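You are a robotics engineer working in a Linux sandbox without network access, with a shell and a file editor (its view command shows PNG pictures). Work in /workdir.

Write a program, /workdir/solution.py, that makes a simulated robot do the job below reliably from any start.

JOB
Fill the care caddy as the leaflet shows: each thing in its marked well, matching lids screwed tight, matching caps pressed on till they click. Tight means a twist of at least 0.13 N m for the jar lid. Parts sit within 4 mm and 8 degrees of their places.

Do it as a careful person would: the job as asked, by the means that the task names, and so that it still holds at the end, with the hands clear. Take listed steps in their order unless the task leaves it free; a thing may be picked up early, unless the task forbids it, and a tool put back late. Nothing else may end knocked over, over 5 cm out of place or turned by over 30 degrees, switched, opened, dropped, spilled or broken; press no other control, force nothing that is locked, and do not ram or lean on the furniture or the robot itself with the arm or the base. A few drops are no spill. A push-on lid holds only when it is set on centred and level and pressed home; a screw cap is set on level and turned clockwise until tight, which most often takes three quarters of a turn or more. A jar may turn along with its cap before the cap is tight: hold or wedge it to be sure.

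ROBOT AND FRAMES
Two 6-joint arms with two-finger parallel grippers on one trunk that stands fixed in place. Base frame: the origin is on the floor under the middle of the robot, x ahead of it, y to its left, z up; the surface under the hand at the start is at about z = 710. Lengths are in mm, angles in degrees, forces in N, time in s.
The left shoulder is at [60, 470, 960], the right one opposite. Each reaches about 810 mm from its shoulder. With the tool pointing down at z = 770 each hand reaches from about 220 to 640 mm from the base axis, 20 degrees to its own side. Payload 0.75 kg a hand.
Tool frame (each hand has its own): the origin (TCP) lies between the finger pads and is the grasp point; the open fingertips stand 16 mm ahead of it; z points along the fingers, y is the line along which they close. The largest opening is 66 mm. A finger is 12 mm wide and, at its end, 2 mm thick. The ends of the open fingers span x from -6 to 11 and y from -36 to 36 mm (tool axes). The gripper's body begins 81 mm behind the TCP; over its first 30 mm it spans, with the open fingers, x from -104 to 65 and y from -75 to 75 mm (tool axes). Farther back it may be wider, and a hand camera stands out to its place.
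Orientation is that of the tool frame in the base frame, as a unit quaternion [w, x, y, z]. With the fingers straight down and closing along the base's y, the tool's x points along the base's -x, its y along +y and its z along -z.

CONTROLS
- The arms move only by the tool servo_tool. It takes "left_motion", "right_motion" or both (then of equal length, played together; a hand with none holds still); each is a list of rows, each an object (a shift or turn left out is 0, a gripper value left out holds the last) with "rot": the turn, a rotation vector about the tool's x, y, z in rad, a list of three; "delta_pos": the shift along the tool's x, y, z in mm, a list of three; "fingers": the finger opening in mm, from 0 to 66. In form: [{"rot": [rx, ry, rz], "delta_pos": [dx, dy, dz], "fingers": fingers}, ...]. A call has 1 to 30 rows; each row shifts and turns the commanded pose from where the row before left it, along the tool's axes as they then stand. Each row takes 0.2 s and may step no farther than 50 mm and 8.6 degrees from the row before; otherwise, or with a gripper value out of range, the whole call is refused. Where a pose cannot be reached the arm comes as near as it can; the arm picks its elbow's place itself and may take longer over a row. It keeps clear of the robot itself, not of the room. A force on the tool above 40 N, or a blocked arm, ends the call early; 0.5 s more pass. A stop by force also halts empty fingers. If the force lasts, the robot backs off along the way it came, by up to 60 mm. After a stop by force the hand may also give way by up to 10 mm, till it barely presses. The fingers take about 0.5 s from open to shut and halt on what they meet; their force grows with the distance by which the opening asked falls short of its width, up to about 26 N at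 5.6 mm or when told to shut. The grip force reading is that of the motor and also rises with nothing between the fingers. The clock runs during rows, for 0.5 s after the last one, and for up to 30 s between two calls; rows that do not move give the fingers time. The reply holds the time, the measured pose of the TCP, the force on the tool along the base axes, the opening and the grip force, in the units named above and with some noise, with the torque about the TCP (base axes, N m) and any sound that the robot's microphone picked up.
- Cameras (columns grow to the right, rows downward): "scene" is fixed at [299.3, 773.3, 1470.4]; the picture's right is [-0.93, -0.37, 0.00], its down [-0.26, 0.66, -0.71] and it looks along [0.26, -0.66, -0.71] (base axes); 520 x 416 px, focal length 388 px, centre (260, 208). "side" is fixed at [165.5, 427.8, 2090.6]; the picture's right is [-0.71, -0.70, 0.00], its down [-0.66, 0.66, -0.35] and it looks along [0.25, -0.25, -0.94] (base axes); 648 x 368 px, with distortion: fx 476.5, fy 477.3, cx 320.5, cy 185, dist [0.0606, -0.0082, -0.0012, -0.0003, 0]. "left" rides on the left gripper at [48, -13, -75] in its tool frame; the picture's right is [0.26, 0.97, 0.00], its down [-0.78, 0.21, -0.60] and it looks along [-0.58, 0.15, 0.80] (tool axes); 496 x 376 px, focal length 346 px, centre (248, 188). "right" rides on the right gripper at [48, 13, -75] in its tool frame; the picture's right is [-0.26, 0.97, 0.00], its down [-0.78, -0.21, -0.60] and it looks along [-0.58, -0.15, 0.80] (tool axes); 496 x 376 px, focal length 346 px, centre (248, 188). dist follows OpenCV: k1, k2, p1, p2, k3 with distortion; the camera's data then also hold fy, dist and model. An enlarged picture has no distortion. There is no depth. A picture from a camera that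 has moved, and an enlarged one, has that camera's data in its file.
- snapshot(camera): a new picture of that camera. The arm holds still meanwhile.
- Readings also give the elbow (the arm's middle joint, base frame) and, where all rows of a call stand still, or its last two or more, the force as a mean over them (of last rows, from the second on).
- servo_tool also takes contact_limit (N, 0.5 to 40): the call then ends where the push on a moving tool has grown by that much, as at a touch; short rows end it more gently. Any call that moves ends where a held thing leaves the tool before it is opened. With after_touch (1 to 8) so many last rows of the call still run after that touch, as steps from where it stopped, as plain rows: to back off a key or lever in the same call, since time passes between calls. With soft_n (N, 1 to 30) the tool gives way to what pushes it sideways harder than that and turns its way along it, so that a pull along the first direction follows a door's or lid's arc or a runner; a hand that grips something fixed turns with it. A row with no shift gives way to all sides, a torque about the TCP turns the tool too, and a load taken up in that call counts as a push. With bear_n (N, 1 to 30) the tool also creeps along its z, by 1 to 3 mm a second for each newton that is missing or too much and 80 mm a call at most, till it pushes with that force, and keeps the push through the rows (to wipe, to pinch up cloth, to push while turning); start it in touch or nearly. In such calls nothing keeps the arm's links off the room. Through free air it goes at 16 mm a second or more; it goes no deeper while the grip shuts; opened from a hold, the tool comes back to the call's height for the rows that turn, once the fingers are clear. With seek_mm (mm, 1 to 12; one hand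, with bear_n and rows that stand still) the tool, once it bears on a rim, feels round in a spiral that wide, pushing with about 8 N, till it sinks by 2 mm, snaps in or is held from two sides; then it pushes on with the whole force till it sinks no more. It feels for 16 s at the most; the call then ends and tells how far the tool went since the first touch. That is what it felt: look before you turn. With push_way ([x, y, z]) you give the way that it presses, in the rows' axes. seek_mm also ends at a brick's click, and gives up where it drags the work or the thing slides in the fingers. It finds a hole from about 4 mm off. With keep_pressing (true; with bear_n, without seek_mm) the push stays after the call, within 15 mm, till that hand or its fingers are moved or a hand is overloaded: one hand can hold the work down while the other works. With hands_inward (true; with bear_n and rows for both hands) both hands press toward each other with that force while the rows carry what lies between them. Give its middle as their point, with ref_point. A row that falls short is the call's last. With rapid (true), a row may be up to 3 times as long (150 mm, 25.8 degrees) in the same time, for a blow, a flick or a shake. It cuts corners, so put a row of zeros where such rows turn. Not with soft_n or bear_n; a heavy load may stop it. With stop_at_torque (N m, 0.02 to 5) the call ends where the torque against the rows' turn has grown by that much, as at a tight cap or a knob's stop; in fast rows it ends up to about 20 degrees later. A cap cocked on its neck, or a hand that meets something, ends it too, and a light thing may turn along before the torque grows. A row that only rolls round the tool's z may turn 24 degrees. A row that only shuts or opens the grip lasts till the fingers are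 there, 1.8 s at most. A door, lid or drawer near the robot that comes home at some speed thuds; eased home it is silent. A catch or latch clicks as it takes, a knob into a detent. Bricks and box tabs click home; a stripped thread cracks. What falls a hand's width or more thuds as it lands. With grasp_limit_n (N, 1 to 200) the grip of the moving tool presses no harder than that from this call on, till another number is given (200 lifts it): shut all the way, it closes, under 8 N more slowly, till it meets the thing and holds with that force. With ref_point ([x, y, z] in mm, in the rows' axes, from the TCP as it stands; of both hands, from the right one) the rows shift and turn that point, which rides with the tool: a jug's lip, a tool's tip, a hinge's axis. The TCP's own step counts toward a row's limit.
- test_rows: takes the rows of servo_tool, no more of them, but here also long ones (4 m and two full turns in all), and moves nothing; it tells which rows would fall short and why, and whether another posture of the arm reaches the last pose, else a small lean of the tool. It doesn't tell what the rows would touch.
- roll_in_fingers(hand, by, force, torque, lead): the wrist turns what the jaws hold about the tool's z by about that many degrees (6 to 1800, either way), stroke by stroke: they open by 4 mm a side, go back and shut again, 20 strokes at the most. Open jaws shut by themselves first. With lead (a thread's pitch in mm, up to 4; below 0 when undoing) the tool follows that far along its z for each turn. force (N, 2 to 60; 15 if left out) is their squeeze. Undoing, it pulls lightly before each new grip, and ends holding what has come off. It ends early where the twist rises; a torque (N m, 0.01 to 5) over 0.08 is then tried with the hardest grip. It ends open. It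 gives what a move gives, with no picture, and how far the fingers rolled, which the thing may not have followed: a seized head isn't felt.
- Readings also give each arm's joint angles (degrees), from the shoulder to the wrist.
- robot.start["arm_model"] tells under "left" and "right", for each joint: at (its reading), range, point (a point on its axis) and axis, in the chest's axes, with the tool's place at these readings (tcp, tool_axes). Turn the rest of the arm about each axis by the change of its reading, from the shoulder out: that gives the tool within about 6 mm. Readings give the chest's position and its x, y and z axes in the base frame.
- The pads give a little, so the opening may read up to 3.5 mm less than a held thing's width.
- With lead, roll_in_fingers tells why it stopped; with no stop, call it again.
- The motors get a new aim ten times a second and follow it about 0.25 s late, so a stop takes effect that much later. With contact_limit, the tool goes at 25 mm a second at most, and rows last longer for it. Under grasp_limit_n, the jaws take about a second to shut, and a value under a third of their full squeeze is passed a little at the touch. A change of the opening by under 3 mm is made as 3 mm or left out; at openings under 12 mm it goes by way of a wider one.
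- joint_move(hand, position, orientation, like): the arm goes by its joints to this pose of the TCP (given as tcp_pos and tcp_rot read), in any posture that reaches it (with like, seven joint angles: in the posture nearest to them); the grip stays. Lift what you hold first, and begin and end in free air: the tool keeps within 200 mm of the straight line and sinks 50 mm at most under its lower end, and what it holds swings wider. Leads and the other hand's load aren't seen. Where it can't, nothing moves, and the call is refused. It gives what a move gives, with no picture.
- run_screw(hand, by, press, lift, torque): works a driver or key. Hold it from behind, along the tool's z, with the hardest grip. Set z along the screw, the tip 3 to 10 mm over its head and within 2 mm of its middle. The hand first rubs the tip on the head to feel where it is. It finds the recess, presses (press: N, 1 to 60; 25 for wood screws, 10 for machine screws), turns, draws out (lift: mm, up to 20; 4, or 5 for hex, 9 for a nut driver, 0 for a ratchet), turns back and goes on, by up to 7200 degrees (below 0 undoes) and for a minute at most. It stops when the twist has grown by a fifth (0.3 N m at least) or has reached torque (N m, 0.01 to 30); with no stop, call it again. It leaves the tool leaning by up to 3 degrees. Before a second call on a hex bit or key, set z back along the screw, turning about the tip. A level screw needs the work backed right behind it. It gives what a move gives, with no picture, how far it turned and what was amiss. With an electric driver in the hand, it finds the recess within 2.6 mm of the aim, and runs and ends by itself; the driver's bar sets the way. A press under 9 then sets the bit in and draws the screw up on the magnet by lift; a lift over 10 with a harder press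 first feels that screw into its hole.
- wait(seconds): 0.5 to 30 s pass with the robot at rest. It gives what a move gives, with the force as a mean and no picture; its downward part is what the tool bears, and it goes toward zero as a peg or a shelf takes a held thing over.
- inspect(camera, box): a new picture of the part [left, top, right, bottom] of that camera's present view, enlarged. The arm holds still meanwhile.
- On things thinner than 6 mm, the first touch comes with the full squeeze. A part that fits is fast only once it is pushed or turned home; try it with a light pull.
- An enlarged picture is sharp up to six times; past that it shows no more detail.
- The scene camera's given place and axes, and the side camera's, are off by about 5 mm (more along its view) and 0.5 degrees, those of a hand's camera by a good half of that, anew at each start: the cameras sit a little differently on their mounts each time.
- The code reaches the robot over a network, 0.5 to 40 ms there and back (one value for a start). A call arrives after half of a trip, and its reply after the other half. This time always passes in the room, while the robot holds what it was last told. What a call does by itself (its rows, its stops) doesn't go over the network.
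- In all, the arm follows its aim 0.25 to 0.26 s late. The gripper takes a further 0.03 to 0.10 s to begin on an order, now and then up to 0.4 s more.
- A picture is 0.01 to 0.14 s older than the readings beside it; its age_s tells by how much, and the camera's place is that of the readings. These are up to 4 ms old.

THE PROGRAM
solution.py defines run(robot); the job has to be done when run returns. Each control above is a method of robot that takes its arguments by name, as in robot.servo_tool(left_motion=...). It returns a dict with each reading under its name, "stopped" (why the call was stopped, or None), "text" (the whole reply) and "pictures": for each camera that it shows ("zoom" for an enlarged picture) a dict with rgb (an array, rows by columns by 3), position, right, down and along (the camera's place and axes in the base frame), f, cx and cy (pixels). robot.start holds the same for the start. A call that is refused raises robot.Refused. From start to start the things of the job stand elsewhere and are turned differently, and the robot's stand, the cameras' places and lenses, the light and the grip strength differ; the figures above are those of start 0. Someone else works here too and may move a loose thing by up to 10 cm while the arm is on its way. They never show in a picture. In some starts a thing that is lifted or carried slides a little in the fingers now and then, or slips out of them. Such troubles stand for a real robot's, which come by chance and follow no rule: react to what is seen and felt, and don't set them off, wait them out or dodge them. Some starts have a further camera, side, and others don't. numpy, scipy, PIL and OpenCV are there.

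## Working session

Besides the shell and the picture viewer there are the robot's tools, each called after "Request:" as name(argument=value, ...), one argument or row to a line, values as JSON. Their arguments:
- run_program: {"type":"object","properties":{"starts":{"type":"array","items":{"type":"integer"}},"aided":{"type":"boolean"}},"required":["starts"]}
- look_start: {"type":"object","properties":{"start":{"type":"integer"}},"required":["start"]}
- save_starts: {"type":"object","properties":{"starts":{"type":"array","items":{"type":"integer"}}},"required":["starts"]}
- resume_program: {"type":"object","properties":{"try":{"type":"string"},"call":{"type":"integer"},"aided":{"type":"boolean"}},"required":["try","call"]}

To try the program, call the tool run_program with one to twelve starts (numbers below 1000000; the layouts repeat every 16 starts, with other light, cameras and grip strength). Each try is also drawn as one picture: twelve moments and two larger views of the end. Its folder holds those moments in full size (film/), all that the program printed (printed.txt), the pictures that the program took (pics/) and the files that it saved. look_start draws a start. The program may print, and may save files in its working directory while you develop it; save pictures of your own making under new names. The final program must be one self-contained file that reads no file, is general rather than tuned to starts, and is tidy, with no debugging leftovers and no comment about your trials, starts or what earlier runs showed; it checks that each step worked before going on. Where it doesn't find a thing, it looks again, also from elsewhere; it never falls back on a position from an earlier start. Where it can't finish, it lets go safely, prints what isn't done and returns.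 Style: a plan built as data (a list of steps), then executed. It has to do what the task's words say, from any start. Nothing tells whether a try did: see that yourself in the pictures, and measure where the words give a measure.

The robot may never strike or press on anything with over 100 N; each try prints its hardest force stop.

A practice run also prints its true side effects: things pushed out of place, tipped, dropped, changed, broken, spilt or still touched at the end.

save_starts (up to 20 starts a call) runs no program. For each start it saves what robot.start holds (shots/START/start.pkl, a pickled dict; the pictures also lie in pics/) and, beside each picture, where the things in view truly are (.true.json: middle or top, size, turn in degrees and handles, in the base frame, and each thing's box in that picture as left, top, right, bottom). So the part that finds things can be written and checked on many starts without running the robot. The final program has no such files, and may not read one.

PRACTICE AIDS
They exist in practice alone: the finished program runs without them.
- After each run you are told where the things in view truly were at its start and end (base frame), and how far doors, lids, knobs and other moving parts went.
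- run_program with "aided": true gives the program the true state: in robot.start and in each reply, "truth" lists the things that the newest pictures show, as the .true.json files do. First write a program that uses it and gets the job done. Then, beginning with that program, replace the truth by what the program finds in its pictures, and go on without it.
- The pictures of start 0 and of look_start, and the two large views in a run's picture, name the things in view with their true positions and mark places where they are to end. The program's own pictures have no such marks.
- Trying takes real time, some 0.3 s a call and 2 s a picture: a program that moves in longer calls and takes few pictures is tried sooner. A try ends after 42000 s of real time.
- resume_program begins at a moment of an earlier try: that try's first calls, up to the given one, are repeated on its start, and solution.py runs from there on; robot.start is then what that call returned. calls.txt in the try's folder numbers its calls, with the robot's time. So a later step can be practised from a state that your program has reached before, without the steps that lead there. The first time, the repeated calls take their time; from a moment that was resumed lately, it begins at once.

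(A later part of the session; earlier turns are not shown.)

```bash
cd /workdir && ls -la . src dev runs && wc -l src/*.py
```

```text
.:
total 76
drwxr-xr-x  9 agent agent  4096 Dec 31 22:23 .
drwxr-xr-x 22 root  root   4096 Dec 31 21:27 ..
drwxr-xr-x  3 agent agent  4096 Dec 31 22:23 dev
drwxr-xr-x  2 agent agent  4096 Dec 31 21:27 pics
drwxr-xr-x 15 agent agent  4096 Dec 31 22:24 runs
drwxr-xr-x 18 agent agent  4096 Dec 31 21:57 shots
-rw-r--r--  1 agent agent 35789 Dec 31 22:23 solution.py
drwxr-xr-x  2 agent agent  4096 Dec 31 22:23 src
drwxr-xr-x  3 agent agent  4096 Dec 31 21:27 start0
drwxr-xr-x  2 agent agent  4096 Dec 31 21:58 v

dev:
total 135236
drwxr-xr-x 3 agent agent      4096 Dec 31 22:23 .
drwxr-xr-x 9 agent agent      4096 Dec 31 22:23 ..
-rw-r--r-- 1 agent agent      1395 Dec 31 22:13 CAL.pkl
-rw-r--r-- 1 agent agent    134706 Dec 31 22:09 D.pkl
drwxr-xr-x 2 agent agent      4096 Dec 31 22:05 __pycache__
-rw-r--r-- 1 agent agent 107798975 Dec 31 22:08 ba.pkl
-rw-r--r-- 1 agent agent       402 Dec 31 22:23 build.py
-rw-r--r-- 1 agent agent      6111 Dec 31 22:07 cadba.py
-rw-r--r-- 1 agent agent      1864 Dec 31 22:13 cal0.py
-rw-r--r-- 1 agent agent      1922 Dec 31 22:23 e1.py
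-rw-r--r-- 1 agent agent      1542 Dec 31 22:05 ex.py
-rw-r--r-- 1 agent agent        83 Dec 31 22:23 hooks.py
-rw-r--r-- 1 agent agent      2448 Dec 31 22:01 kin.py
-rw-r--r-- 1 agent agent       652 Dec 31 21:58 mont.py
-rw-r--r-- 1 agent agent      1264 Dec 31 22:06 rect.py
-rw-r--r-- 1 agent agent     33780 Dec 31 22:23 sol.py
-rw-r--r-- 1 agent agent      1290 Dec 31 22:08 t1.py
-rw-r--r-- 1 agent agent      1666 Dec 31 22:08 t2.py
-rw-r--r-- 1 agent agent      2389 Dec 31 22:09 t3.py
-rw-r--r-- 1 agent agent       675 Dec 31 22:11 t4.py
-rw-r--r-- 1 agent agent       761 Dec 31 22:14 t5.py
-rw-r--r-- 1 agent agent       845 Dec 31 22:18 t6.py
-rw-r--r-- 1 agent agent      1049 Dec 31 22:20 t7.py
-rw-r--r-- 1 agent agent  30412928 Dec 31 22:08 top.npy
-rw-r--r-- 1 agent agent       710 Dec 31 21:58 tt.py

runs:
total 60
drwxr-xr-x 15 agent agent 4096 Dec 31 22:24 .
drwxr-xr-x  9 agent agent 4096 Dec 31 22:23 ..
drwxr-xr-x  4 agent agent 4096 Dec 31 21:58 002_start11
drwxr-xr-x  3 agent agent 4096 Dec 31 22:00 003_start13
drwxr-xr-x  4 agent agent 4096 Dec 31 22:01 004_start0
drwxr-xr-x  4 agent agent 4096 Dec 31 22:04 005_start0
drwxr-xr-x  4 agent agent 4096 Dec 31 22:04 005_start8
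drwxr-xr-x  4 agent agent 4096 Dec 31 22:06 006_start0
drwxr-xr-x  4 agent agent 4096 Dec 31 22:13 007_start0
drwxr-xr-x  4 agent agent 4096 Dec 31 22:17 008_start0
drwxr-xr-x  4 agent agent 4096 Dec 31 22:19 009_start0
drwxr-xr-x  4 agent agent 4096 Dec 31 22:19 009_start21
drwxr-xr-x  4 agent agent 4096 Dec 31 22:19 009_start42
drwxr-xr-x  4 agent agent 4096 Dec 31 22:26 010_start1
drwxr-xr-x  4 agent agent 4096 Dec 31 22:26 010_start20

src:
total 48
drwxr-xr-x 2 agent agent  4096 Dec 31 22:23 .
drwxr-xr-x 9 agent agent  4096 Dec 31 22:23 ..
-rw-r--r-- 1 agent agent  2796 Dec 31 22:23 1_geometry.py
-rw-r--r-- 1 agent agent  7417 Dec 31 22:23 2_shapes.py
-rw-r--r-- 1 agent agent  9879 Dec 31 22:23 3_arm.py
-rw-r--r-- 1 agent agent 13682 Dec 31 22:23 4_views.py
  111 src/1_geometry.py
  135 src/2_shapes.py
  206 src/3_arm.py
  277 src/4_views.py
  729 total
```

```bash
cd /workdir && cat src/1_geometry.py src/2_shapes.py
```

```text
"""Fill the sneaker care caddy as its leaflet shows.

The hands calibrate themselves on the caddy, find the parts by fitting their shapes to the
pictures of the hand cameras, and then work through PLAN.  Lengths are in mm, angles in degrees.
"""
import math
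from collections import namedtuple
from functools import cached_property

import cv2
import numpy as np
from scipy.ndimage import gaussian_filter1d
from scipy.spatial.transform import Rotation


# ---------------------------------------------------------------- geometry

UP = np.array([0.0, 0.0, 1.0])


class Trouble(Exception):
    """Something did not go as meant; the step may be tried again."""


def norm(v, axis=-1):
    return np.sqrt(np.sum(np.square(v), axis=axis))


def unit(v):
    return np.asarray(v) / (norm(v)[..., None] + 1e-12)


def rot(vector):
    """Rotation matrix of a rotation vector in radians."""
    return cv2.Rodrigues(np.asarray(vector, float))[0]


def rot_vector(R):
    return Rotation.from_matrix(R).as_rotvec()


def rot_x(angle):
    c, s = math.cos(math.radians(angle)), math.sin(math.radians(angle))
    return np.array([[1, 0, 0], [0, c, -s], [0, s, c]])


def rot_y(angle):
    c, s = math.cos(math.radians(angle)), math.sin(math.radians(angle))
    return np.array([[c, 0, s], [0, 1, 0], [-s, 0, c]])


def rot_z(angle):
    c, s = math.cos(math.radians(angle)), math.sin(math.radians(angle))
    return np.array([[c, -s, 0], [s, c, 0], [0, 0, 1]])


def pose(position=(0, 0, 0), R=None):
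    T = np.eye(4)
    T[:3, 3] = position
    if R is not None:
        T[:3, :3] = R
    return T


def inverse(T):
    return pose(-T[:3, :3].T @ T[:3, 3], T[:3, :3].T)


def apply(T, points):
    return np.asarray(points) @ T[:3, :3].T + T[:3, 3]


def shifted(T, offset):
    return pose(T[:3, 3] + offset, T[:3, :3])


def nudged(T, step):
    """T moved by a small step (shift, rotation vector) in its own axes."""
    return T @ pose(step[:3], rot(step[3:]))


def step_between(A, B):
    D = inverse(A) @ B
    return np.r_[D[:3, 3], rot_vector(D[:3, :3])]


def blend(A, B, share):
    turn = rot_vector(A[:3, :3].T @ B[:3, :3])
    return pose(A[:3, 3] + share * (B[:3, 3] - A[:3, 3]), A[:3, :3] @ rot(share * turn))


def heading(v):
    return math.degrees(math.atan2(v[1], v[0]))


def angle_between(a, b):
    return math.degrees(math.acos(np.clip(unit(a) @ unit(b), -1, 1)))


def wrapped(angle, period=360.0):
    return (angle + period / 2) % period - period / 2


def turn_onto(a, b):
    """The least rotation that takes direction a to direction b."""
    return rot(unit(np.cross(a, b)) * math.radians(angle_between(a, b)))


def pointing(yaw, lean=0.0):
    """Tool axes for fingers that point down and lean forward along the heading yaw."""
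    return rot_z(yaw) @ rot_y(180 - lean)
# ---------------------------------------------------------------- the kit

TABLE, MAT, CADDY_TOP = 710.0, 716.0, 744.0
MAT_HALF = np.array([135.0, 410.0])
WELL_DEPTH, WELL_PLAY, WELL_BEVEL = 20.0, 0.7, 1.5


class Shape:
    """A solid made of rounded rectangles stacked along z, with its origin under its middle.

    Each ring is (z, half length, half width, corner radius, paint of the band above it).
    """

    def __init__(self, rings, period):
        self.period = period
        self.round = period == 0
        self.rings = np.array([r[:4] for r in rings], float)
        self.height = self.rings[:, 0].max()
        self.half = np.r_[self.rings[:, 1:3].max(0), self.height / 2]
        self.middle = UP * self.height / 2
        self.profile = self.rings + np.outer(np.arange(len(rings)) * 1e-4, [1, 0, 0, 0])
        self._mesh([(0, 0.01, 0.01, 0.01, rings[0][4]), *rings, (self.height, 0.01, 0.01, 0.01, None)])

    def _mesh(self, rings):
        angles = np.radians(np.linspace(0, 90, 10)[:-1] if self.round else np.linspace(0, 90, 4))
        arcs = np.concatenate([angles + k * np.pi / 2 for k in range(4)])
        corner = np.repeat([[1, 1], [-1, 1], [-1, -1], [1, -1]], len(angles), 0)
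        loop = np.c_[np.cos(arcs), np.sin(arcs)]
        V = np.array([np.c_[corner * [a - r, b - r] + r * loop, np.full(len(arcs), z)] for z, a, b, r, _ in rings])
        W = np.roll(V, -1, 1)
        cross = np.cross(W[1:] - V[:-1], V[1:] - W[:-1])
        self.corners = V[1:-1].reshape(-1, 3)
        self.normals = unit(cross).reshape(-1, 3)
        self.centres = ((V[1:] + V[:-1] + W[1:] + W[:-1]) / 4).reshape(-1, 3)
        self.paints = np.repeat([r[4] for r in rings[:-1]], len(arcs))
        face = np.arange(len(self.normals)).reshape(-1, len(arcs))
        starts = np.r_[V[1:-1].reshape(-1, 3), V[:-1].reshape(-1, 3)]
        ends = np.r_[W[1:-1].reshape(-1, 3), V[1:].reshape(-1, 3)]
        faces = np.r_[np.c_[face[:-1].ravel(), face[1:].ravel()], np.c_[np.roll(face, 1, 1).ravel(), face.ravel()]]
        length = norm(ends - starts)
        count = np.where(length > 0.8, np.ceil(length / 3), 0).astype(int)
        which = np.repeat(np.arange(len(count)), count)
        share = np.concatenate([(np.arange(n) + 0.5) / n for n in count if n])
        self.edge_points = starts[which] + share[:, None] * (ends - starts)[which]
        self.edge_ways = unit(ends - starts)[which]
        self.edge_faces = faces[which]
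        self.edge_lengths = (length / np.maximum(count, 1))[which]
        area = norm(cross).ravel() / 2
        dice = np.random.default_rng(0)
        self.skin_faces = np.searchsorted(np.cumsum(area), (np.arange(400) + 0.5) / 400 * area.sum())
        s, t = dice.random((2, 400, 1))
        low, high = ((A + s * (B - A)) for A, B in (
            (V[:-1].reshape(-1, 3)[self.skin_faces], W[:-1].reshape(-1, 3)[self.skin_faces]),
            (V[1:].reshape(-1, 3)[self.skin_faces], W[1:].reshape(-1, 3)[self.skin_faces])))
        self.skin = low + t * (high - low)

    def distance(self, P):
        """Roughly how far points lie outside the solid (below zero: inside)."""
        z = P[..., 2]
        a, b, r = (np.interp(z, self.profile[:, 0], self.profile[:, k]) for k in (1, 2, 3))
        dx, dy = np.abs(P[..., 0]) - a + r, np.abs(P[..., 1]) - b + r
        side = np.hypot(np.maximum(dx, 0), np.maximum(dy, 0)) + np.minimum(np.maximum(dx, dy), 0) - r
        end = np.abs(z - self.half[2]) - self.half[2]
        return np.hypot(np.maximum(side, 0), np.maximum(end, 0)) + np.minimum(np.maximum(side, end), 0)

    def hides(self, P, eye, margin=-0.3):
        """Which of the points lie behind the solid as seen from the eye (all in its own frame)."""
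        way = unit(eye - P)
        reach = norm(self.half)
        nearest = np.sum((self.middle - P) * way, -1)
        along = np.maximum(nearest - reach, 1.0)[:, None] + 2 * reach * np.linspace(0, 1, 20) ** 1.3
        return (self.distance(P[:, None] + along[..., None] * way[:, None]) < margin).any(1)

    def facing(self, eye):
        return np.sum((eye - self.centres) * self.normals, 1) > 0

    def outline(self, eye):
        """Indices of the edge points seen from the eye, and the face that borders each."""
        front = self.facing(eye)[self.edge_faces]
        paint = self.paints[self.edge_faces]
        rim = front[:, 0] != front[:, 1]
        seen = np.flatnonzero(rim | (front.all(1) & (paint[:, 0] != paint[:, 1])))
        seen = seen[~self.hides(self.edge_points[seen], eye)]
        return seen, self.edge_faces[seen, front[seen, 1].astype(int)], rim[seen]


def turned(*rings):
    return Shape([(z, r, r, r, paint) for z, r, paint in rings], 0)


JAR = Shape([(0, 19, 19, 3, "own"), (1, 20, 20, 4, "own"), (33, 20, 20, 4, "own"), (35, 18, 18, 3, "own"),
             (35, 15, 15, 15, "pale"), (44, 15, 15, 15, "pale"), (45, 14, 14, 14, "pale"),
             (45, 12.3, 12.3, 12.3, "own")], 90)
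LID = turned((0, 18, "own"), (11.5, 18, "own"), (13, 16.5, "own"))
BRUSH = Shape([(0, 38, 11, 2, "bristle"), (20, 38, 11, 2, "bristle"), (20, 39.5, 12, 5.5, "own"),
               (21.5, 41, 13.5, 7, "own"), (38, 41, 13.5, 7, "own"), (40, 39, 11.5, 5, "own")], 180)
ERASER = Shape([(0, 26, 11, 0.5, "own"), (38, 26, 11, 0.5, "own")], 180)
DAUBER = turned((0, 10, "pale"), (1, 11, "pale"), (50, 11, "own"), (74, 11, "own"), (78, 8.5, "own"))
BOTTLE = turned((0, 16, "pale"), (1, 17, "pale"), (22, 17, "own"), (66, 17, "pale"), (71, 17, "pale"),
                (74, 14, "pale"), (74, 11.5, "pale"), (81.5, 11.5, "pale"), (83, 10.3, "pale"),
                (83, 6, "pale"), (94, 6, "pale"))
CAP = turned((0, 15.5, "own"), (24, 15.5, "own"), (26, 13.5, "own"))
CADDY = Shape([(0, 168, 98, 10, "own"), (28, 168, 98, 10, "own")], 360)

# A part: its shape, its colour, and its well (u, v on the caddy's top) or the part that it closes.
Part = namedtuple("Part", "shape colour well host", defaults=(None, None))
PARTS = {
    "purple jar": Part(JAR, "purple", (-122, -52)),
    "teal jar": Part(JAR, "teal", (-48, -52)),
    "yellow jar": Part(JAR, "yellow", (26, -52)),
    "purple lid": Part(LID, "purple", host="purple jar"),
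    "teal lid": Part(LID, "teal", host="teal jar"),
    "yellow lid": Part(LID, "yellow", host="yellow jar"),
    "soft brush": Part(BRUSH, "tan", (-108, 9)),
    "medium brush": Part(BRUSH, "brown", (0, 9)),
    "stiff brush": Part(BRUSH, "black", (108, 9)),
    "suede eraser": Part(ERASER, "grey", (112, -52)),
    "white dauber": Part(DAUBER, "white", (38, 70)),
    "black dauber": Part(DAUBER, "black", (74, 70)),
    "red dauber": Part(DAUBER, "red", (110, 70)),
    "blue dauber": Part(DAUBER, "blue", (146, 70)),
    "cleaner bottle": Part(BOTTLE, "green", (-128, 70)),
    "protector bottle": Part(BOTTLE, "orange", (-70, 70)),
    "freshener bottle": Part(BOTTLE, "pink", (-12, 70)),
    "green cap": Part(CAP, "green", host="cleaner bottle"),
    "orange cap": Part(CAP, "orange", host="protector bottle"),
    "pink cap": Part(CAP, "pink", host="freshener bottle"),
}
WOOD = (190, 135, 60)
LABEL_PAINT = {
    "purple": (105, 65, 110), "teal": (45, 105, 90), "yellow": (205, 155, 30), "tan": (200, 170, 115),
    "brown": (115, 60, 30), "black": (40, 35, 30), "grey": (185, 165, 130), "white": (230, 210, 175),
    "red": (180, 40, 30), "blue": (55, 70, 125), "green": (55, 115, 55), "orange": (205, 95, 30),
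    "pink": (210, 100, 115),
}
```

```bash
cd /workdir && cat src/3_arm.py src/4_views.py
```

```text
# ---------------------------------------------------------------- the arms

UPPER_ARM, FOREARM, HAND = np.array([59.55, 0.0, 300.0]), 300.0, 199.75
JOINT_LOW = np.array([-170.0, -100.0, 18.0, -150.0, 8.0, -170.0])
JOINT_HIGH = np.array([170.0, 67.0, 170.0, 150.0, 122.0, 170.0])
JOINT_PLAY = np.array([0.16, 0.75, 0.28, 0.13, 0.08, 0.32])   # a moving joint trails its command by this
JOINT_FINE = np.array([0.04, 0.25, 0.12, 0.15, 0.15, 0.25])   # errors too small to be worth correcting
OPEN = 66.0


class Arm:
    """One arm: its calibrated kinematics, and moves that allow for the friction in its joints."""

    def __init__(self, robot, side):
        self.robot, self.side = robot, side
        self.sign = -1 if side == "left" else 1
        self.shoulder = np.array([60.0, -470.0 * self.sign, 960.0])
        self.errors = np.zeros(15)   # base shift, joint offsets, camera shift and turn
        self.lag = np.zeros(6)
        self.read(robot.start)
        picture = robot.start["pictures"][side]
        self.given_mount = inverse(self.reading) @ camera_pose(picture)

    # Kinematics

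    def chain(self, q):
        """Ideal tool pose, and a point on and the direction of each joint's axis."""
        s = self.sign
        R1 = rot_z(s * q[0])
        R2 = R1 @ rot_y(q[1])
        R3 = R2 @ rot_y(q[2])
        R4 = R3 @ rot_z(s * q[3])
        R5 = R4 @ rot_y(q[4])
        elbow = self.shoulder + R2 @ UPPER_ARM
        wrist = elbow + FOREARM * R3[:, 2]
        T = pose(wrist + HAND * R5[:, 2], R5 @ rot_z(s * q[5]))
        points = np.array([self.shoulder, self.shoulder, elbow, wrist, wrist, wrist])
        return T, points, np.array([s * UP, R1[:, 1], R1[:, 1], s * R3[:, 2], R4[:, 1], s * R5[:, 2]])

    def jacobian(self, q):
        """Shift (mm) and turn (rad) of the tool in base axes for each degree of each joint."""
        T, points, axes = self.chain(q)
        return np.r_[np.cross(axes, T[:3, 3] - points).T, axes.T] * math.radians(1)

    def tool_at(self, q):
        return shifted(self.chain(q + self.errors[3:9])[0], self.errors[:3])

    def solve(self, T, slack=0.0):
        """The joint readings at which the tool truly has pose T, or None."""
        wrist = T[:3, 3] - HAND * T[:3, 2] - self.shoulder - self.errors[:3]
        upper = math.hypot(UPPER_ARM[0], UPPER_ARM[2])
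        cosine = (wrist @ wrist - upper ** 2 - FOREARM ** 2) / (2 * upper * FOREARM)
        if abs(cosine) > 1:
            return None
        bend, crank = math.acos(cosine), math.atan2(UPPER_ARM[0], UPPER_ARM[2])
        waist = math.atan2(wrist[1], wrist[0])
        lift = (math.atan2(math.hypot(wrist[0], wrist[1]), wrist[2]) - crank
                - math.atan2(FOREARM * math.sin(bend), upper + FOREARM * cosine))
        W = (rot_z(math.degrees(waist)) @ rot_y(math.degrees(lift + bend + crank))).T @ T[:3, :3]
        q = np.degrees([self.sign * waist, lift, bend + crank, self.sign * math.atan2(W[1, 2], W[0, 2]),
                        math.acos(min(max(W[2, 2], -1), 1)), self.sign * math.atan2(W[2, 1], -W[2, 0])])
        q -= self.errors[3:9]
        return q if (q > JOINT_LOW + slack).all() and (q < JOINT_HIGH - slack).all() else None

    @property
    def tool(self):
        return self.tool_at(self.q)

    @property
    def mount(self):
        return nudged(self.given_mount, self.errors[9:])

    # Readings

    def read(self, reply):
        """Take in a reply; the tool's pose is read more finely than the joints and refines them."""
        key = self.side + "_"
        q = np.delete(reply[key + "joint angles"], 2)
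        R = Rotation.from_quat(np.roll(reply[key + "tcp_rot"], -1)).as_matrix()
        self.reading = pose(reply[key + "tcp_pos"], R)
        T = self.chain(q)[0]
        weight = np.array([1, 1, 1, 80, 80, 80.0])
        J = self.jacobian(q) * weight[:, None]
        miss = np.r_[self.reading[:3, 3] - T[:3, 3], rot_vector(R @ T[:3, :3].T)] * weight
        self.q = q + np.linalg.solve(J.T @ J + 3 * np.eye(6), J.T @ miss)
        self.width = reply[key + "width"]
        self.squeeze = reply[key + "finger_force"]
        self.force = np.array(reply.get(key + "mean force", reply[key + "ft_force"]))
        self.moment = np.array(reply[key + "moment"])
        self.reply = reply

    # Moves

    def play(self, commands, fingers=None, **options):
        """Lead the commanded joints through these values, one row each."""
        for first in range(0, len(commands), 30):
            before, was = self.q + self.lag, self.q
            T, rows = self.chain(before)[0], []
            for command in commands[first:first + 30]:
                N = self.chain(command)[0]
                step = step_between(T, N)
                rows.append({"delta_pos": step[:3].tolist(), "rot": step[3:].tolist()})
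                T = N
            if fingers is not None:
                rows[0]["fingers"] = float(np.clip(fingers, 0, OPEN))
            self.read(self.robot.servo_tool(**{self.side + "_motion": rows}, **options))
            self.lag = command - self.q
            if self.reply["stopped"]:
                self.lag = np.zeros(6)
                return False
            self.moved = self.q - was
        return True

    def forget_lag(self):
        """In free air no joint trails its command by more than its play."""
        self.lag = np.clip(self.lag, -JOINT_PLAY, JOINT_PLAY)

    def follow(self, route, fingers=None, free=True, **options):
        """Go through the joint readings of the route; each command leads its joint by the play."""
        commands, lag, anchor = [], self.lag, self.q
        for q in route:
            going = np.abs(q - anchor) > JOINT_FINE
            lag = np.where(going, np.sign(q - anchor) * JOINT_PLAY, lag)
            anchor = np.where(going, q, anchor)
            commands.append(q + lag)
        arrived = self.play(commands, fingers, **options)
        if arrived and free:
            self.lag = np.where(np.abs(self.moved) > 4 * JOINT_FINE, lag, self.lag)
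            self.forget_lag()
        return arrived

    def paced(self, route, pace):
        """Rows along a route of joint readings: at most pace mm each, easing in and out."""
        route = np.array([self.q, *route])
        tools = [self.chain(q)[0] for q in route]
        steps = np.array([step_between(A, B) for A, B in zip(tools, tools[1:])])
        cost = np.maximum.reduce([norm(steps[:, :3]) / pace, np.degrees(norm(steps[:, 3:])) / 5.5,
                                  np.abs(np.diff(route, axis=0)).max(1) / 7]) + 1e-6
        total = cost.sum()
        count = math.ceil(total) + (2 if total > 2 else 0)
        speed = np.minimum(1, np.minimum(np.arange(1, count + 1), np.arange(count, 0, -1)) / 3)
        marks = np.cumsum(speed) / speed.sum() * total
        return [np.array([np.interp(m, np.r_[0, np.cumsum(cost)], route[:, j]) for j in range(6)]) for m in marks]

    def line(self, A, B):
        """Joint readings along the straight way from pose A to pose B, or None."""
        step = step_between(A, B)
        count = 1 + int(norm(step[:3]) / 12 + math.degrees(norm(step[3:])) / 6)
        route = [self.solve(blend(A, B, k / count)) for k in range(1, count + 1)]
        return None if any(q is None for q in route) else route

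    def go(self, route, pace=28.0, **options):
        if not self.follow(self.paced(route, pace), **options):
            raise Trouble(f"the {self.side} arm was stopped: {self.reply['stopped']}")

    def slide(self, T, pace=12.0, **options):
        route = self.line(self.tool, T)
        if route is None:
            raise Trouble(f"the {self.side} arm cannot reach there")
        self.go(route, pace, **options)

    def settle(self, T, point=(0, 0, 0), tolerance=0.7, tries=8):
        """Correct until a point of the tool stands over its place; height and tilt matter less."""
        goal = self.solve(T, -3)
        if goal is None:
            raise Trouble(f"the {self.side} arm cannot reach there")
        for _ in range(tries):
            miss = apply(T, point) - apply(self.tool, point)
            askew = math.degrees(norm(rot_vector(T[:3, :3].T @ self.tool[:3, :3])))
            if norm(miss[:2]) < tolerance and abs(miss[2]) < 2.5 and askew < 0.8:
                return True
            self.follow([self.toward(T, point)])
        return False

    def toward(self, T, point):
        """Joint readings that put the point right, sparing the joints that stick most."""
        now = self.tool
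        J = self.jacobian(self.q + self.errors[3:9])
        J[:3] += np.cross(J[3:].T, now[:3, :3] @ point).T
        miss = np.r_[apply(T, point) - apply(now, point), rot_vector(T[:3, :3] @ now[:3, :3].T)]
        weight = np.array([3, 3, 0.7, 150, 150, 150])
        J, miss = J * weight[:, None], miss * weight
        return self.q + np.linalg.solve(J.T @ J + np.diag([0.1, 3, 0.3, 0.1, 0.1, 0.1]), J.T @ miss)

    def set_fingers(self, width, **options):
        self.play([self.q + self.lag] * 2, width, **options)

    def rest(self, seconds=0.5):
        before = self.q + self.lag
        self.read(self.robot.wait(seconds=seconds))
        self.lag = before - self.q


def camera_pose(picture):
    U, _, Vt = np.linalg.svd(np.c_[picture["right"], picture["down"], picture["along"]])
    return pose(picture["position"], U @ Vt)


def finger_corners(width, side, margin=0.0):
    """Corners of one finger and of its carriage, in the tool frame."""
    sections = [(16, -1.5, 9, 2), (0, -8, 13.5, 9), (-20, -16, 18, 19), (-36, -22, 27, 25), (-50, -27, 29, 27),
                (-60, -24, 22, 27), (-73, -24, 22, 27)]
    return np.array([(x, side * (width / 2 + y), z + (margin if z == 16 else 0))
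                     for z, low, high, thick in sections
                     for x in (low - margin, high + margin)
                     for y in ((16 - z) * 0.06 - margin, thick + margin)])
# ---------------------------------------------------------------- pictures

def log_colour(rgb):
    """Red against green, blue against green, and brightness; exposure shifts only the last."""
    L = np.log(np.asarray(rgb, np.float32) + 10)
    return np.stack([L[..., 0] - L[..., 1], L[..., 2] - L[..., 1], L.mean(-1)], -1)


def sample(image, pixels, nearest=False):
    """Values of an image at an array of pixels; zero outside it."""
    flat = np.asarray(pixels, np.float32).reshape(-1, 2)
    rows = -(-len(flat) // 1024)
    grid = np.resize(flat, (max(rows, 1), 1024, 2)) if len(flat) > 1024 else flat[None]
    if not len(flat):
        return np.zeros(pixels.shape[:-1] + image.shape[2:], image.dtype)
    values = cv2.remap(image, grid, None, cv2.INTER_NEAREST if nearest else cv2.INTER_LINEAR)
    return values.reshape(-1, *image.shape[2:])[:len(flat)].reshape(pixels.shape[:-1] + image.shape[2:])


class View:
    """A picture from a hand's camera, which stands where the arm's calibration puts it."""

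    def __init__(self, picture, arm):
        self.rgb, self.f = picture["rgb"], picture["f"]
        self.centre = np.array([picture["cx"], picture["cy"]]) - 0.5
        self.arm, self.q, self.width = arm, arm.q, arm.width
        self.place()

    def place(self):
        self.tool = self.arm.tool_at(self.q)
        self.T = self.tool @ self.arm.mount
        self.eye = self.T[:3, 3]
        self.clear = np.ones(self.rgb.shape[:2], np.uint8)
        for side in (-1, 1):
            corners = finger_corners(self.width, side, 1.5).reshape(-1, 4, 3)
            for pair in zip(corners, corners[1:]):
                self.blot(self.clear, apply(self.tool, np.concatenate(pair)))

    def blot(self, mask, points, value=0):
        """Paint the convex hull of the points into a mask."""
        P = apply(inverse(self.T), points)
        if (P[:, 2] > 2).any():
            pixels = P[:, :2] / np.maximum(P[:, 2:], 2) * self.f + self.centre
            cv2.fillConvexPoly(mask, cv2.convexHull(np.int32(np.round(np.clip(pixels, -2e4, 2e4)))), value)

    def project(self, points):
        P = apply(inverse(self.T), points)
        return np.where(P[..., 2:] > 5, P[..., :2] / np.maximum(P[..., 2:], 5) * self.f + self.centre, -1e4)

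    def sees(self, points):
        return sample(self.clear, self.project(points), True) > 0

    def across(self, points, ways):
        """Pixels of points on edges that run along ways, and the edges' normals in the picture."""
        pixels = self.project(points)
        along = unit(self.project(points + 0.1 * ways) - pixels)
        return pixels, along[..., ::-1] * [1, -1]

    def slopes(self, T, points, normals):
        """How the points of a body move along their normals in the picture as T is nudged."""
        M = inverse(self.T) @ T
        P = apply(M, points)
        pull = np.c_[normals, -np.sum(normals * P[:, :2], 1) / P[:, 2]] * self.f / P[:, 2:] @ M[:3, :3]
        return np.c_[pull, np.cross(points, pull)]

    def from_above(self, image, T, scale, half):
        """The plane z = 0 of frame T drawn flat, x to the right and y upward, scale pixels to the mm."""
        K = np.array([[self.f, 0, self.centre[0]], [0, self.f, self.centre[1]], [0, 0, 1]])
        plane = (inverse(self.T) @ T)[:3][:, [0, 1, 3]] @ [[1 / scale, 0, -half[0]], [0, -1 / scale, half[1]], [0, 0, 1]]
        size = int(2 * half[0] * scale), int(2 * half[1] * scale)
        flat = cv2.warpPerspective(image, K @ plane, size, flags=cv2.INTER_LINEAR | cv2.WARP_INVERSE_MAP)
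        flat[plane[2, 0] * np.arange(size[0]) + plane[2, 1] * np.arange(size[1])[:, None] + plane[2, 2] < 5] = 0
        return flat

    @cached_property
    def colour(self):
        return self.rgb.astype(np.float32)


def edge_offsets(view, pixels, normals, reach, contrast=None):
    """Along each normal, the offset to the best edge within reach, and that edge's strength.

    With contrast, an edge counts only as far as the colour changes that way across it.
    """
    s = np.arange(-reach - 2, reach + 2.1, 0.5)
    lines = pixels[:, None] + s[:, None] * normals[:, None]
    side = normals[:, None, ::-1] * [1, -1]
    profile = sum(sample(view.colour, lines + k * side) for k in (-1, 0, 1)) / 3
    slope = gaussian_filter1d(profile, 1.5, 1, order=1)
    strength = norm(slope) if contrast is None else np.sum(slope * contrast[:, None], 2)
    peak = np.zeros(strength.shape, bool)
    peak[:, 3:-3] = (strength[:, 3:-3] >= strength[:, 2:-4]) & (strength[:, 3:-3] > strength[:, 4:-2])
    k = np.clip(np.argmax(peak * np.sqrt(np.maximum(strength, 0)) * np.exp(-0.5 * (s / reach) ** 2), 1), 1, len(s) - 2)
    i = np.arange(len(k))
    a, b, c = strength[i, k - 1], strength[i, k], strength[i, k + 1]
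    offsets = s[k] + 0.25 * np.clip((a - c) / np.minimum(a - 2 * b + c, -1e-6), -1, 1)
    level = profile[i, k].mean(1) + 25
    return offsets, np.where(peak[i, k], b / level, 0)


# ---------------------------------------------------------------- the caddy as a landmark

def loop_points(u, v, a, b, round_off, step=3.0):
    """Points and outward normals along a rectangle (less its corners), or a circle if round_off is None."""
    if round_off is None:
        angles = np.arange(0, 2 * np.pi, step / a)
        N = np.c_[np.cos(angles), np.sin(angles), 0 * angles]
        return N * a + [u, v, 0], N
    P, N = [], []
    for sign in (-1, 1):
        for x in np.linspace(round_off - a, a - round_off, 1 + int(2 * a / step)):
            P.append((u + x, v + sign * b, 0))
            N.append((0, sign, 0))
        for y in np.linspace(round_off - b, b - round_off, 1 + int(2 * b / step)):
            P.append((u + sign * a, v + y, 0))
            N.append((sign, 0, 0))
    return np.array(P, float), np.array(N, float)


class CaddyTop:
    """The wells, labels and border on the caddy's top, as edges to track and as a picture to search for."""

    HALF = np.array([178, 108])

    def __init__(self):
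        drawing = np.full((8 * self.HALF[1], 8 * self.HALF[0], 3), (65, 70, 75), np.uint8)
        loops = []

        def add(kind, u, v, a, b, round_off, inside, outside=WOOD):
            P, N = loop_points(u, v, a, b, round_off)
            loops.append((P, N, np.tile(unit(np.subtract(outside, inside)), (len(P), 1)), np.full(len(P), kind)))
            middle, half = 4 * (self.HALF + [u, -v]), 4 * np.array([a, b])
            if round_off is None:
                cv2.circle(drawing, np.int32(middle), int(half[0]), inside, -1)
            else:
                cv2.rectangle(drawing, np.int32(middle - half), np.int32(middle + half), inside, -1)

        add("border", 0, 0, 168, 98, 14, WOOD, (70, 70, 70))
        for part in PARTS.values():
            if part.well:
                (u, v), (a, b) = part.well, part.shape.half[:2] + WELL_PLAY
                add("well", u, v, a, b, None if part.shape.round else 3, (90, 60, 28))
                add("label", u, v - b - 7.2, {BOTTLE: 22, DAUBER: 16}.get(part.shape, 23), 4.5, 1.5,
                    LABEL_PAINT[part.colour])
        self.points, self.normals, self.contrast, self.kind = (np.concatenate(x) for x in zip(*loops))
        small = cv2.resize(drawing, None, fx=0.125, fy=0.125, interpolation=cv2.INTER_AREA)
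        self.pattern = self.details(small, np.ones(small.shape[:2], np.float32))

    @staticmethod
    def details(rgb, valid):
        F, valid = log_colour(rgb) * np.float32([1, 1, 0.7]), valid.astype(np.float32)
        around = cv2.GaussianBlur(F * valid[..., None], (0, 0), 5) / (cv2.GaussianBlur(valid, (0, 0), 5)[..., None] + 1e-3)
        return np.clip(F - around, -0.4, 0.4) * valid[..., None]

    def search(self, view, T, reach, turns):
        """The pose of the top, within reach of T and turned by one of turns, that best fits the picture."""
        best = (-np.inf, T)
        for turn in turns:
            C = T @ pose(R=rot_z(turn))
            half = self.HALF + reach
            flat = view.from_above(view.rgb, C, 0.5, half)
            valid = view.from_above(view.clear * 255, C, 0.5, half) > 250
            _, score, _, at = cv2.minMaxLoc(cv2.matchTemplate(self.details(flat, valid), self.pattern, cv2.TM_CCORR))
            if score > best[0]:
                best = (score, C @ pose([2 * at[0] - reach, reach - 2 * at[1], 0]))
        return best

    def edges(self, view, T):
        """The edge points as the eye sees them, and how far each can be trusted."""
        eye = apply(inverse(T), view.eye)
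        toward = np.sum((eye - self.points) * self.normals, 1)
        well, P = self.kind == "well", self.points.copy()
        P[well] += np.where(toward[well, None] > eye[2], WELL_BEVEL * self.normals[well], -WELL_BEVEL * UP)
        return P, np.where(well, 0.3, 1.0) * ((self.kind != "border") | (toward < 0))

    def fit(self, view, T, reaches, prior, hidden):
        """Refine the pose of the top; returns it, what the picture tells of it, and the share of edges met."""
        start, zoom = T, view.f / 346
        points, trust = self.edges(view, T)
        use = (trust > 0) & view.sees(apply(T, points))
        use[use] = ~hidden(apply(T, points[use]))
        if use.sum() < 25:
            return T, np.zeros((6, 6)), 0.0, 0
        points, trust, out, contrast = points[use], trust[use], self.normals[use], self.contrast[use]
        for reach in reaches:
            pixels, normals = view.across(apply(T, points), np.cross(out, UP) @ T[:3, :3].T)
            normals *= np.sign(np.sum((view.project(apply(T, points + 0.1 * out)) - pixels) * normals, 1))[:, None]
            offsets, strength = edge_offsets(view, pixels, normals, reach * zoom, contrast)
            found = pixels + offsets[:, None] * normals
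            for _ in range(3):
                miss = np.sum((found - view.project(apply(T, points))) * normals, 1) / zoom
                weight = trust * (strength > 0.012) / (1 + (5 * miss / reach) ** 2) * 0.5
                J = view.slopes(T, points, normals) / zoom
                H = J.T @ (J * weight[:, None])
                T = nudged(T, np.linalg.solve(H + prior, J.T @ (weight * miss) - prior @ step_between(start, T)))
        met = (np.abs(miss) < 0.8) & (strength > 0.012)
        return T, H, met.mean(), met.sum()


class Calibration:
    """A Kalman filter over both arms' errors and the caddy's place, fed with views of the caddy."""

    ARM_DOUBT = np.r_[4, 4, 2, 1, 0.6, 0.6, 3, 2, 4, 2.5, 2.5, 2.5, np.radians([0.3] * 3)]
    MODEL_DOUBT = np.r_[0.3, 0.3, 0.4, np.radians([0.07] * 3)]

    def __init__(self, arms):
        self.arms, self.top = arms, CaddyTop()
        self.place = None   # x, y and yaw of the caddy
        self.P = np.diag(np.r_[self.ARM_DOUBT, self.ARM_DOUBT, 0, 0, 0] ** 2)

    @property
    def caddy(self):
        return pose([*self.place[:2], CADDY_TOP], rot_z(self.place[2]))

    def restart(self, T):
        self.place = np.array([T[0, 3], T[1, 3], heading(T[:3, 0])])
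        self.P[30:], self.P[:, 30:] = 0, 0
        self.loosen(25, 6)

    def loosen(self, shift, turn):
        self.P[30:, 30:] += np.diag(np.square([shift, shift, turn]))

    def slopes(self, view):
        """How the caddy's pose as this camera sees it changes with the filter's state, and its own scatter."""
        C, arm = self.caddy, view.arm
        _, points, axes = arm.chain(view.q + arm.errors[3:9])
        here, R, degree = C[:3, 3], view.T[:3, :3], math.radians(1)
        shift = np.r_[np.eye(3), np.zeros((3, 3))]
        joints = np.r_[np.cross(axes, here - points - arm.errors[:3]).T, axes.T] * degree
        mount = np.c_[shift @ R, np.r_[np.cross(R.T, here - view.eye).T, R]]
        J, first = np.zeros((6, 33)), 15 * self.arms.index(arm)
        J[:, first:first + 15] = -np.c_[shift, joints, mount]
        J[0, 30], J[1, 31], J[5, 32] = 1, 1, degree
        own = np.kron(np.eye(2), C[:3, :3].T)
        scatter = own @ mount * self.MODEL_DOUBT
        return own @ J, scatter @ scatter.T

    def update(self, view, hidden):
        """Use a view of the caddy; returns whether the caddy was seen where it is thought to be."""
        J, scatter = self.slopes(view)
        doubt = J @ self.P @ J.T + scatter
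        T = self.caddy
        if np.sqrt(np.trace(doubt[:2, :2])) > 3 or math.degrees(math.sqrt(doubt[5, 5])) > 0.8:
            T = self.top.search(view, T, 60, range(-12, 13, 2))[1]
            prior, reaches, least = np.diag([0.002] * 3 + [100] * 3), (12, 8, 6, 4, 3, 2, 2), 150
        else:
            prior, reaches, least = np.linalg.inv(4 * doubt), (6, 4, 3, 2, 2), 60
        T, H, share, count = self.top.fit(view, T, reaches, prior, hidden)
        self.last = (share, count)
        if share < 0.6 or count < least:
            return False
        noise = np.linalg.inv(H + 1e-3 * prior) + scatter
        start = self.state
        seen = inverse(view.T) @ T
        for _ in range(3):
            J = self.slopes(view)[0]
            miss = step_between(self.caddy, view.T @ seen) + J @ (self.state - start)
            S = J @ self.P @ J.T + noise
            gain = self.P @ J.T @ np.linalg.inv(S)
            self.state = start + gain @ miss
            view.place()
        surprise = miss @ np.linalg.solve(S, miss)
        self.last = (share, count, surprise)
        if surprise > 40:
            self.state = start
            view.place()
            return False
        self.P = self.P - gain @ S @ gain.T
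        return True

    @property
    def state(self):
        return np.r_[self.arms[0].errors, self.arms[1].errors, self.place]

    @state.setter
    def state(self, x):
        self.arms[0].errors, self.arms[1].errors, self.place = x[:15], x[15:30], x[30:]
```

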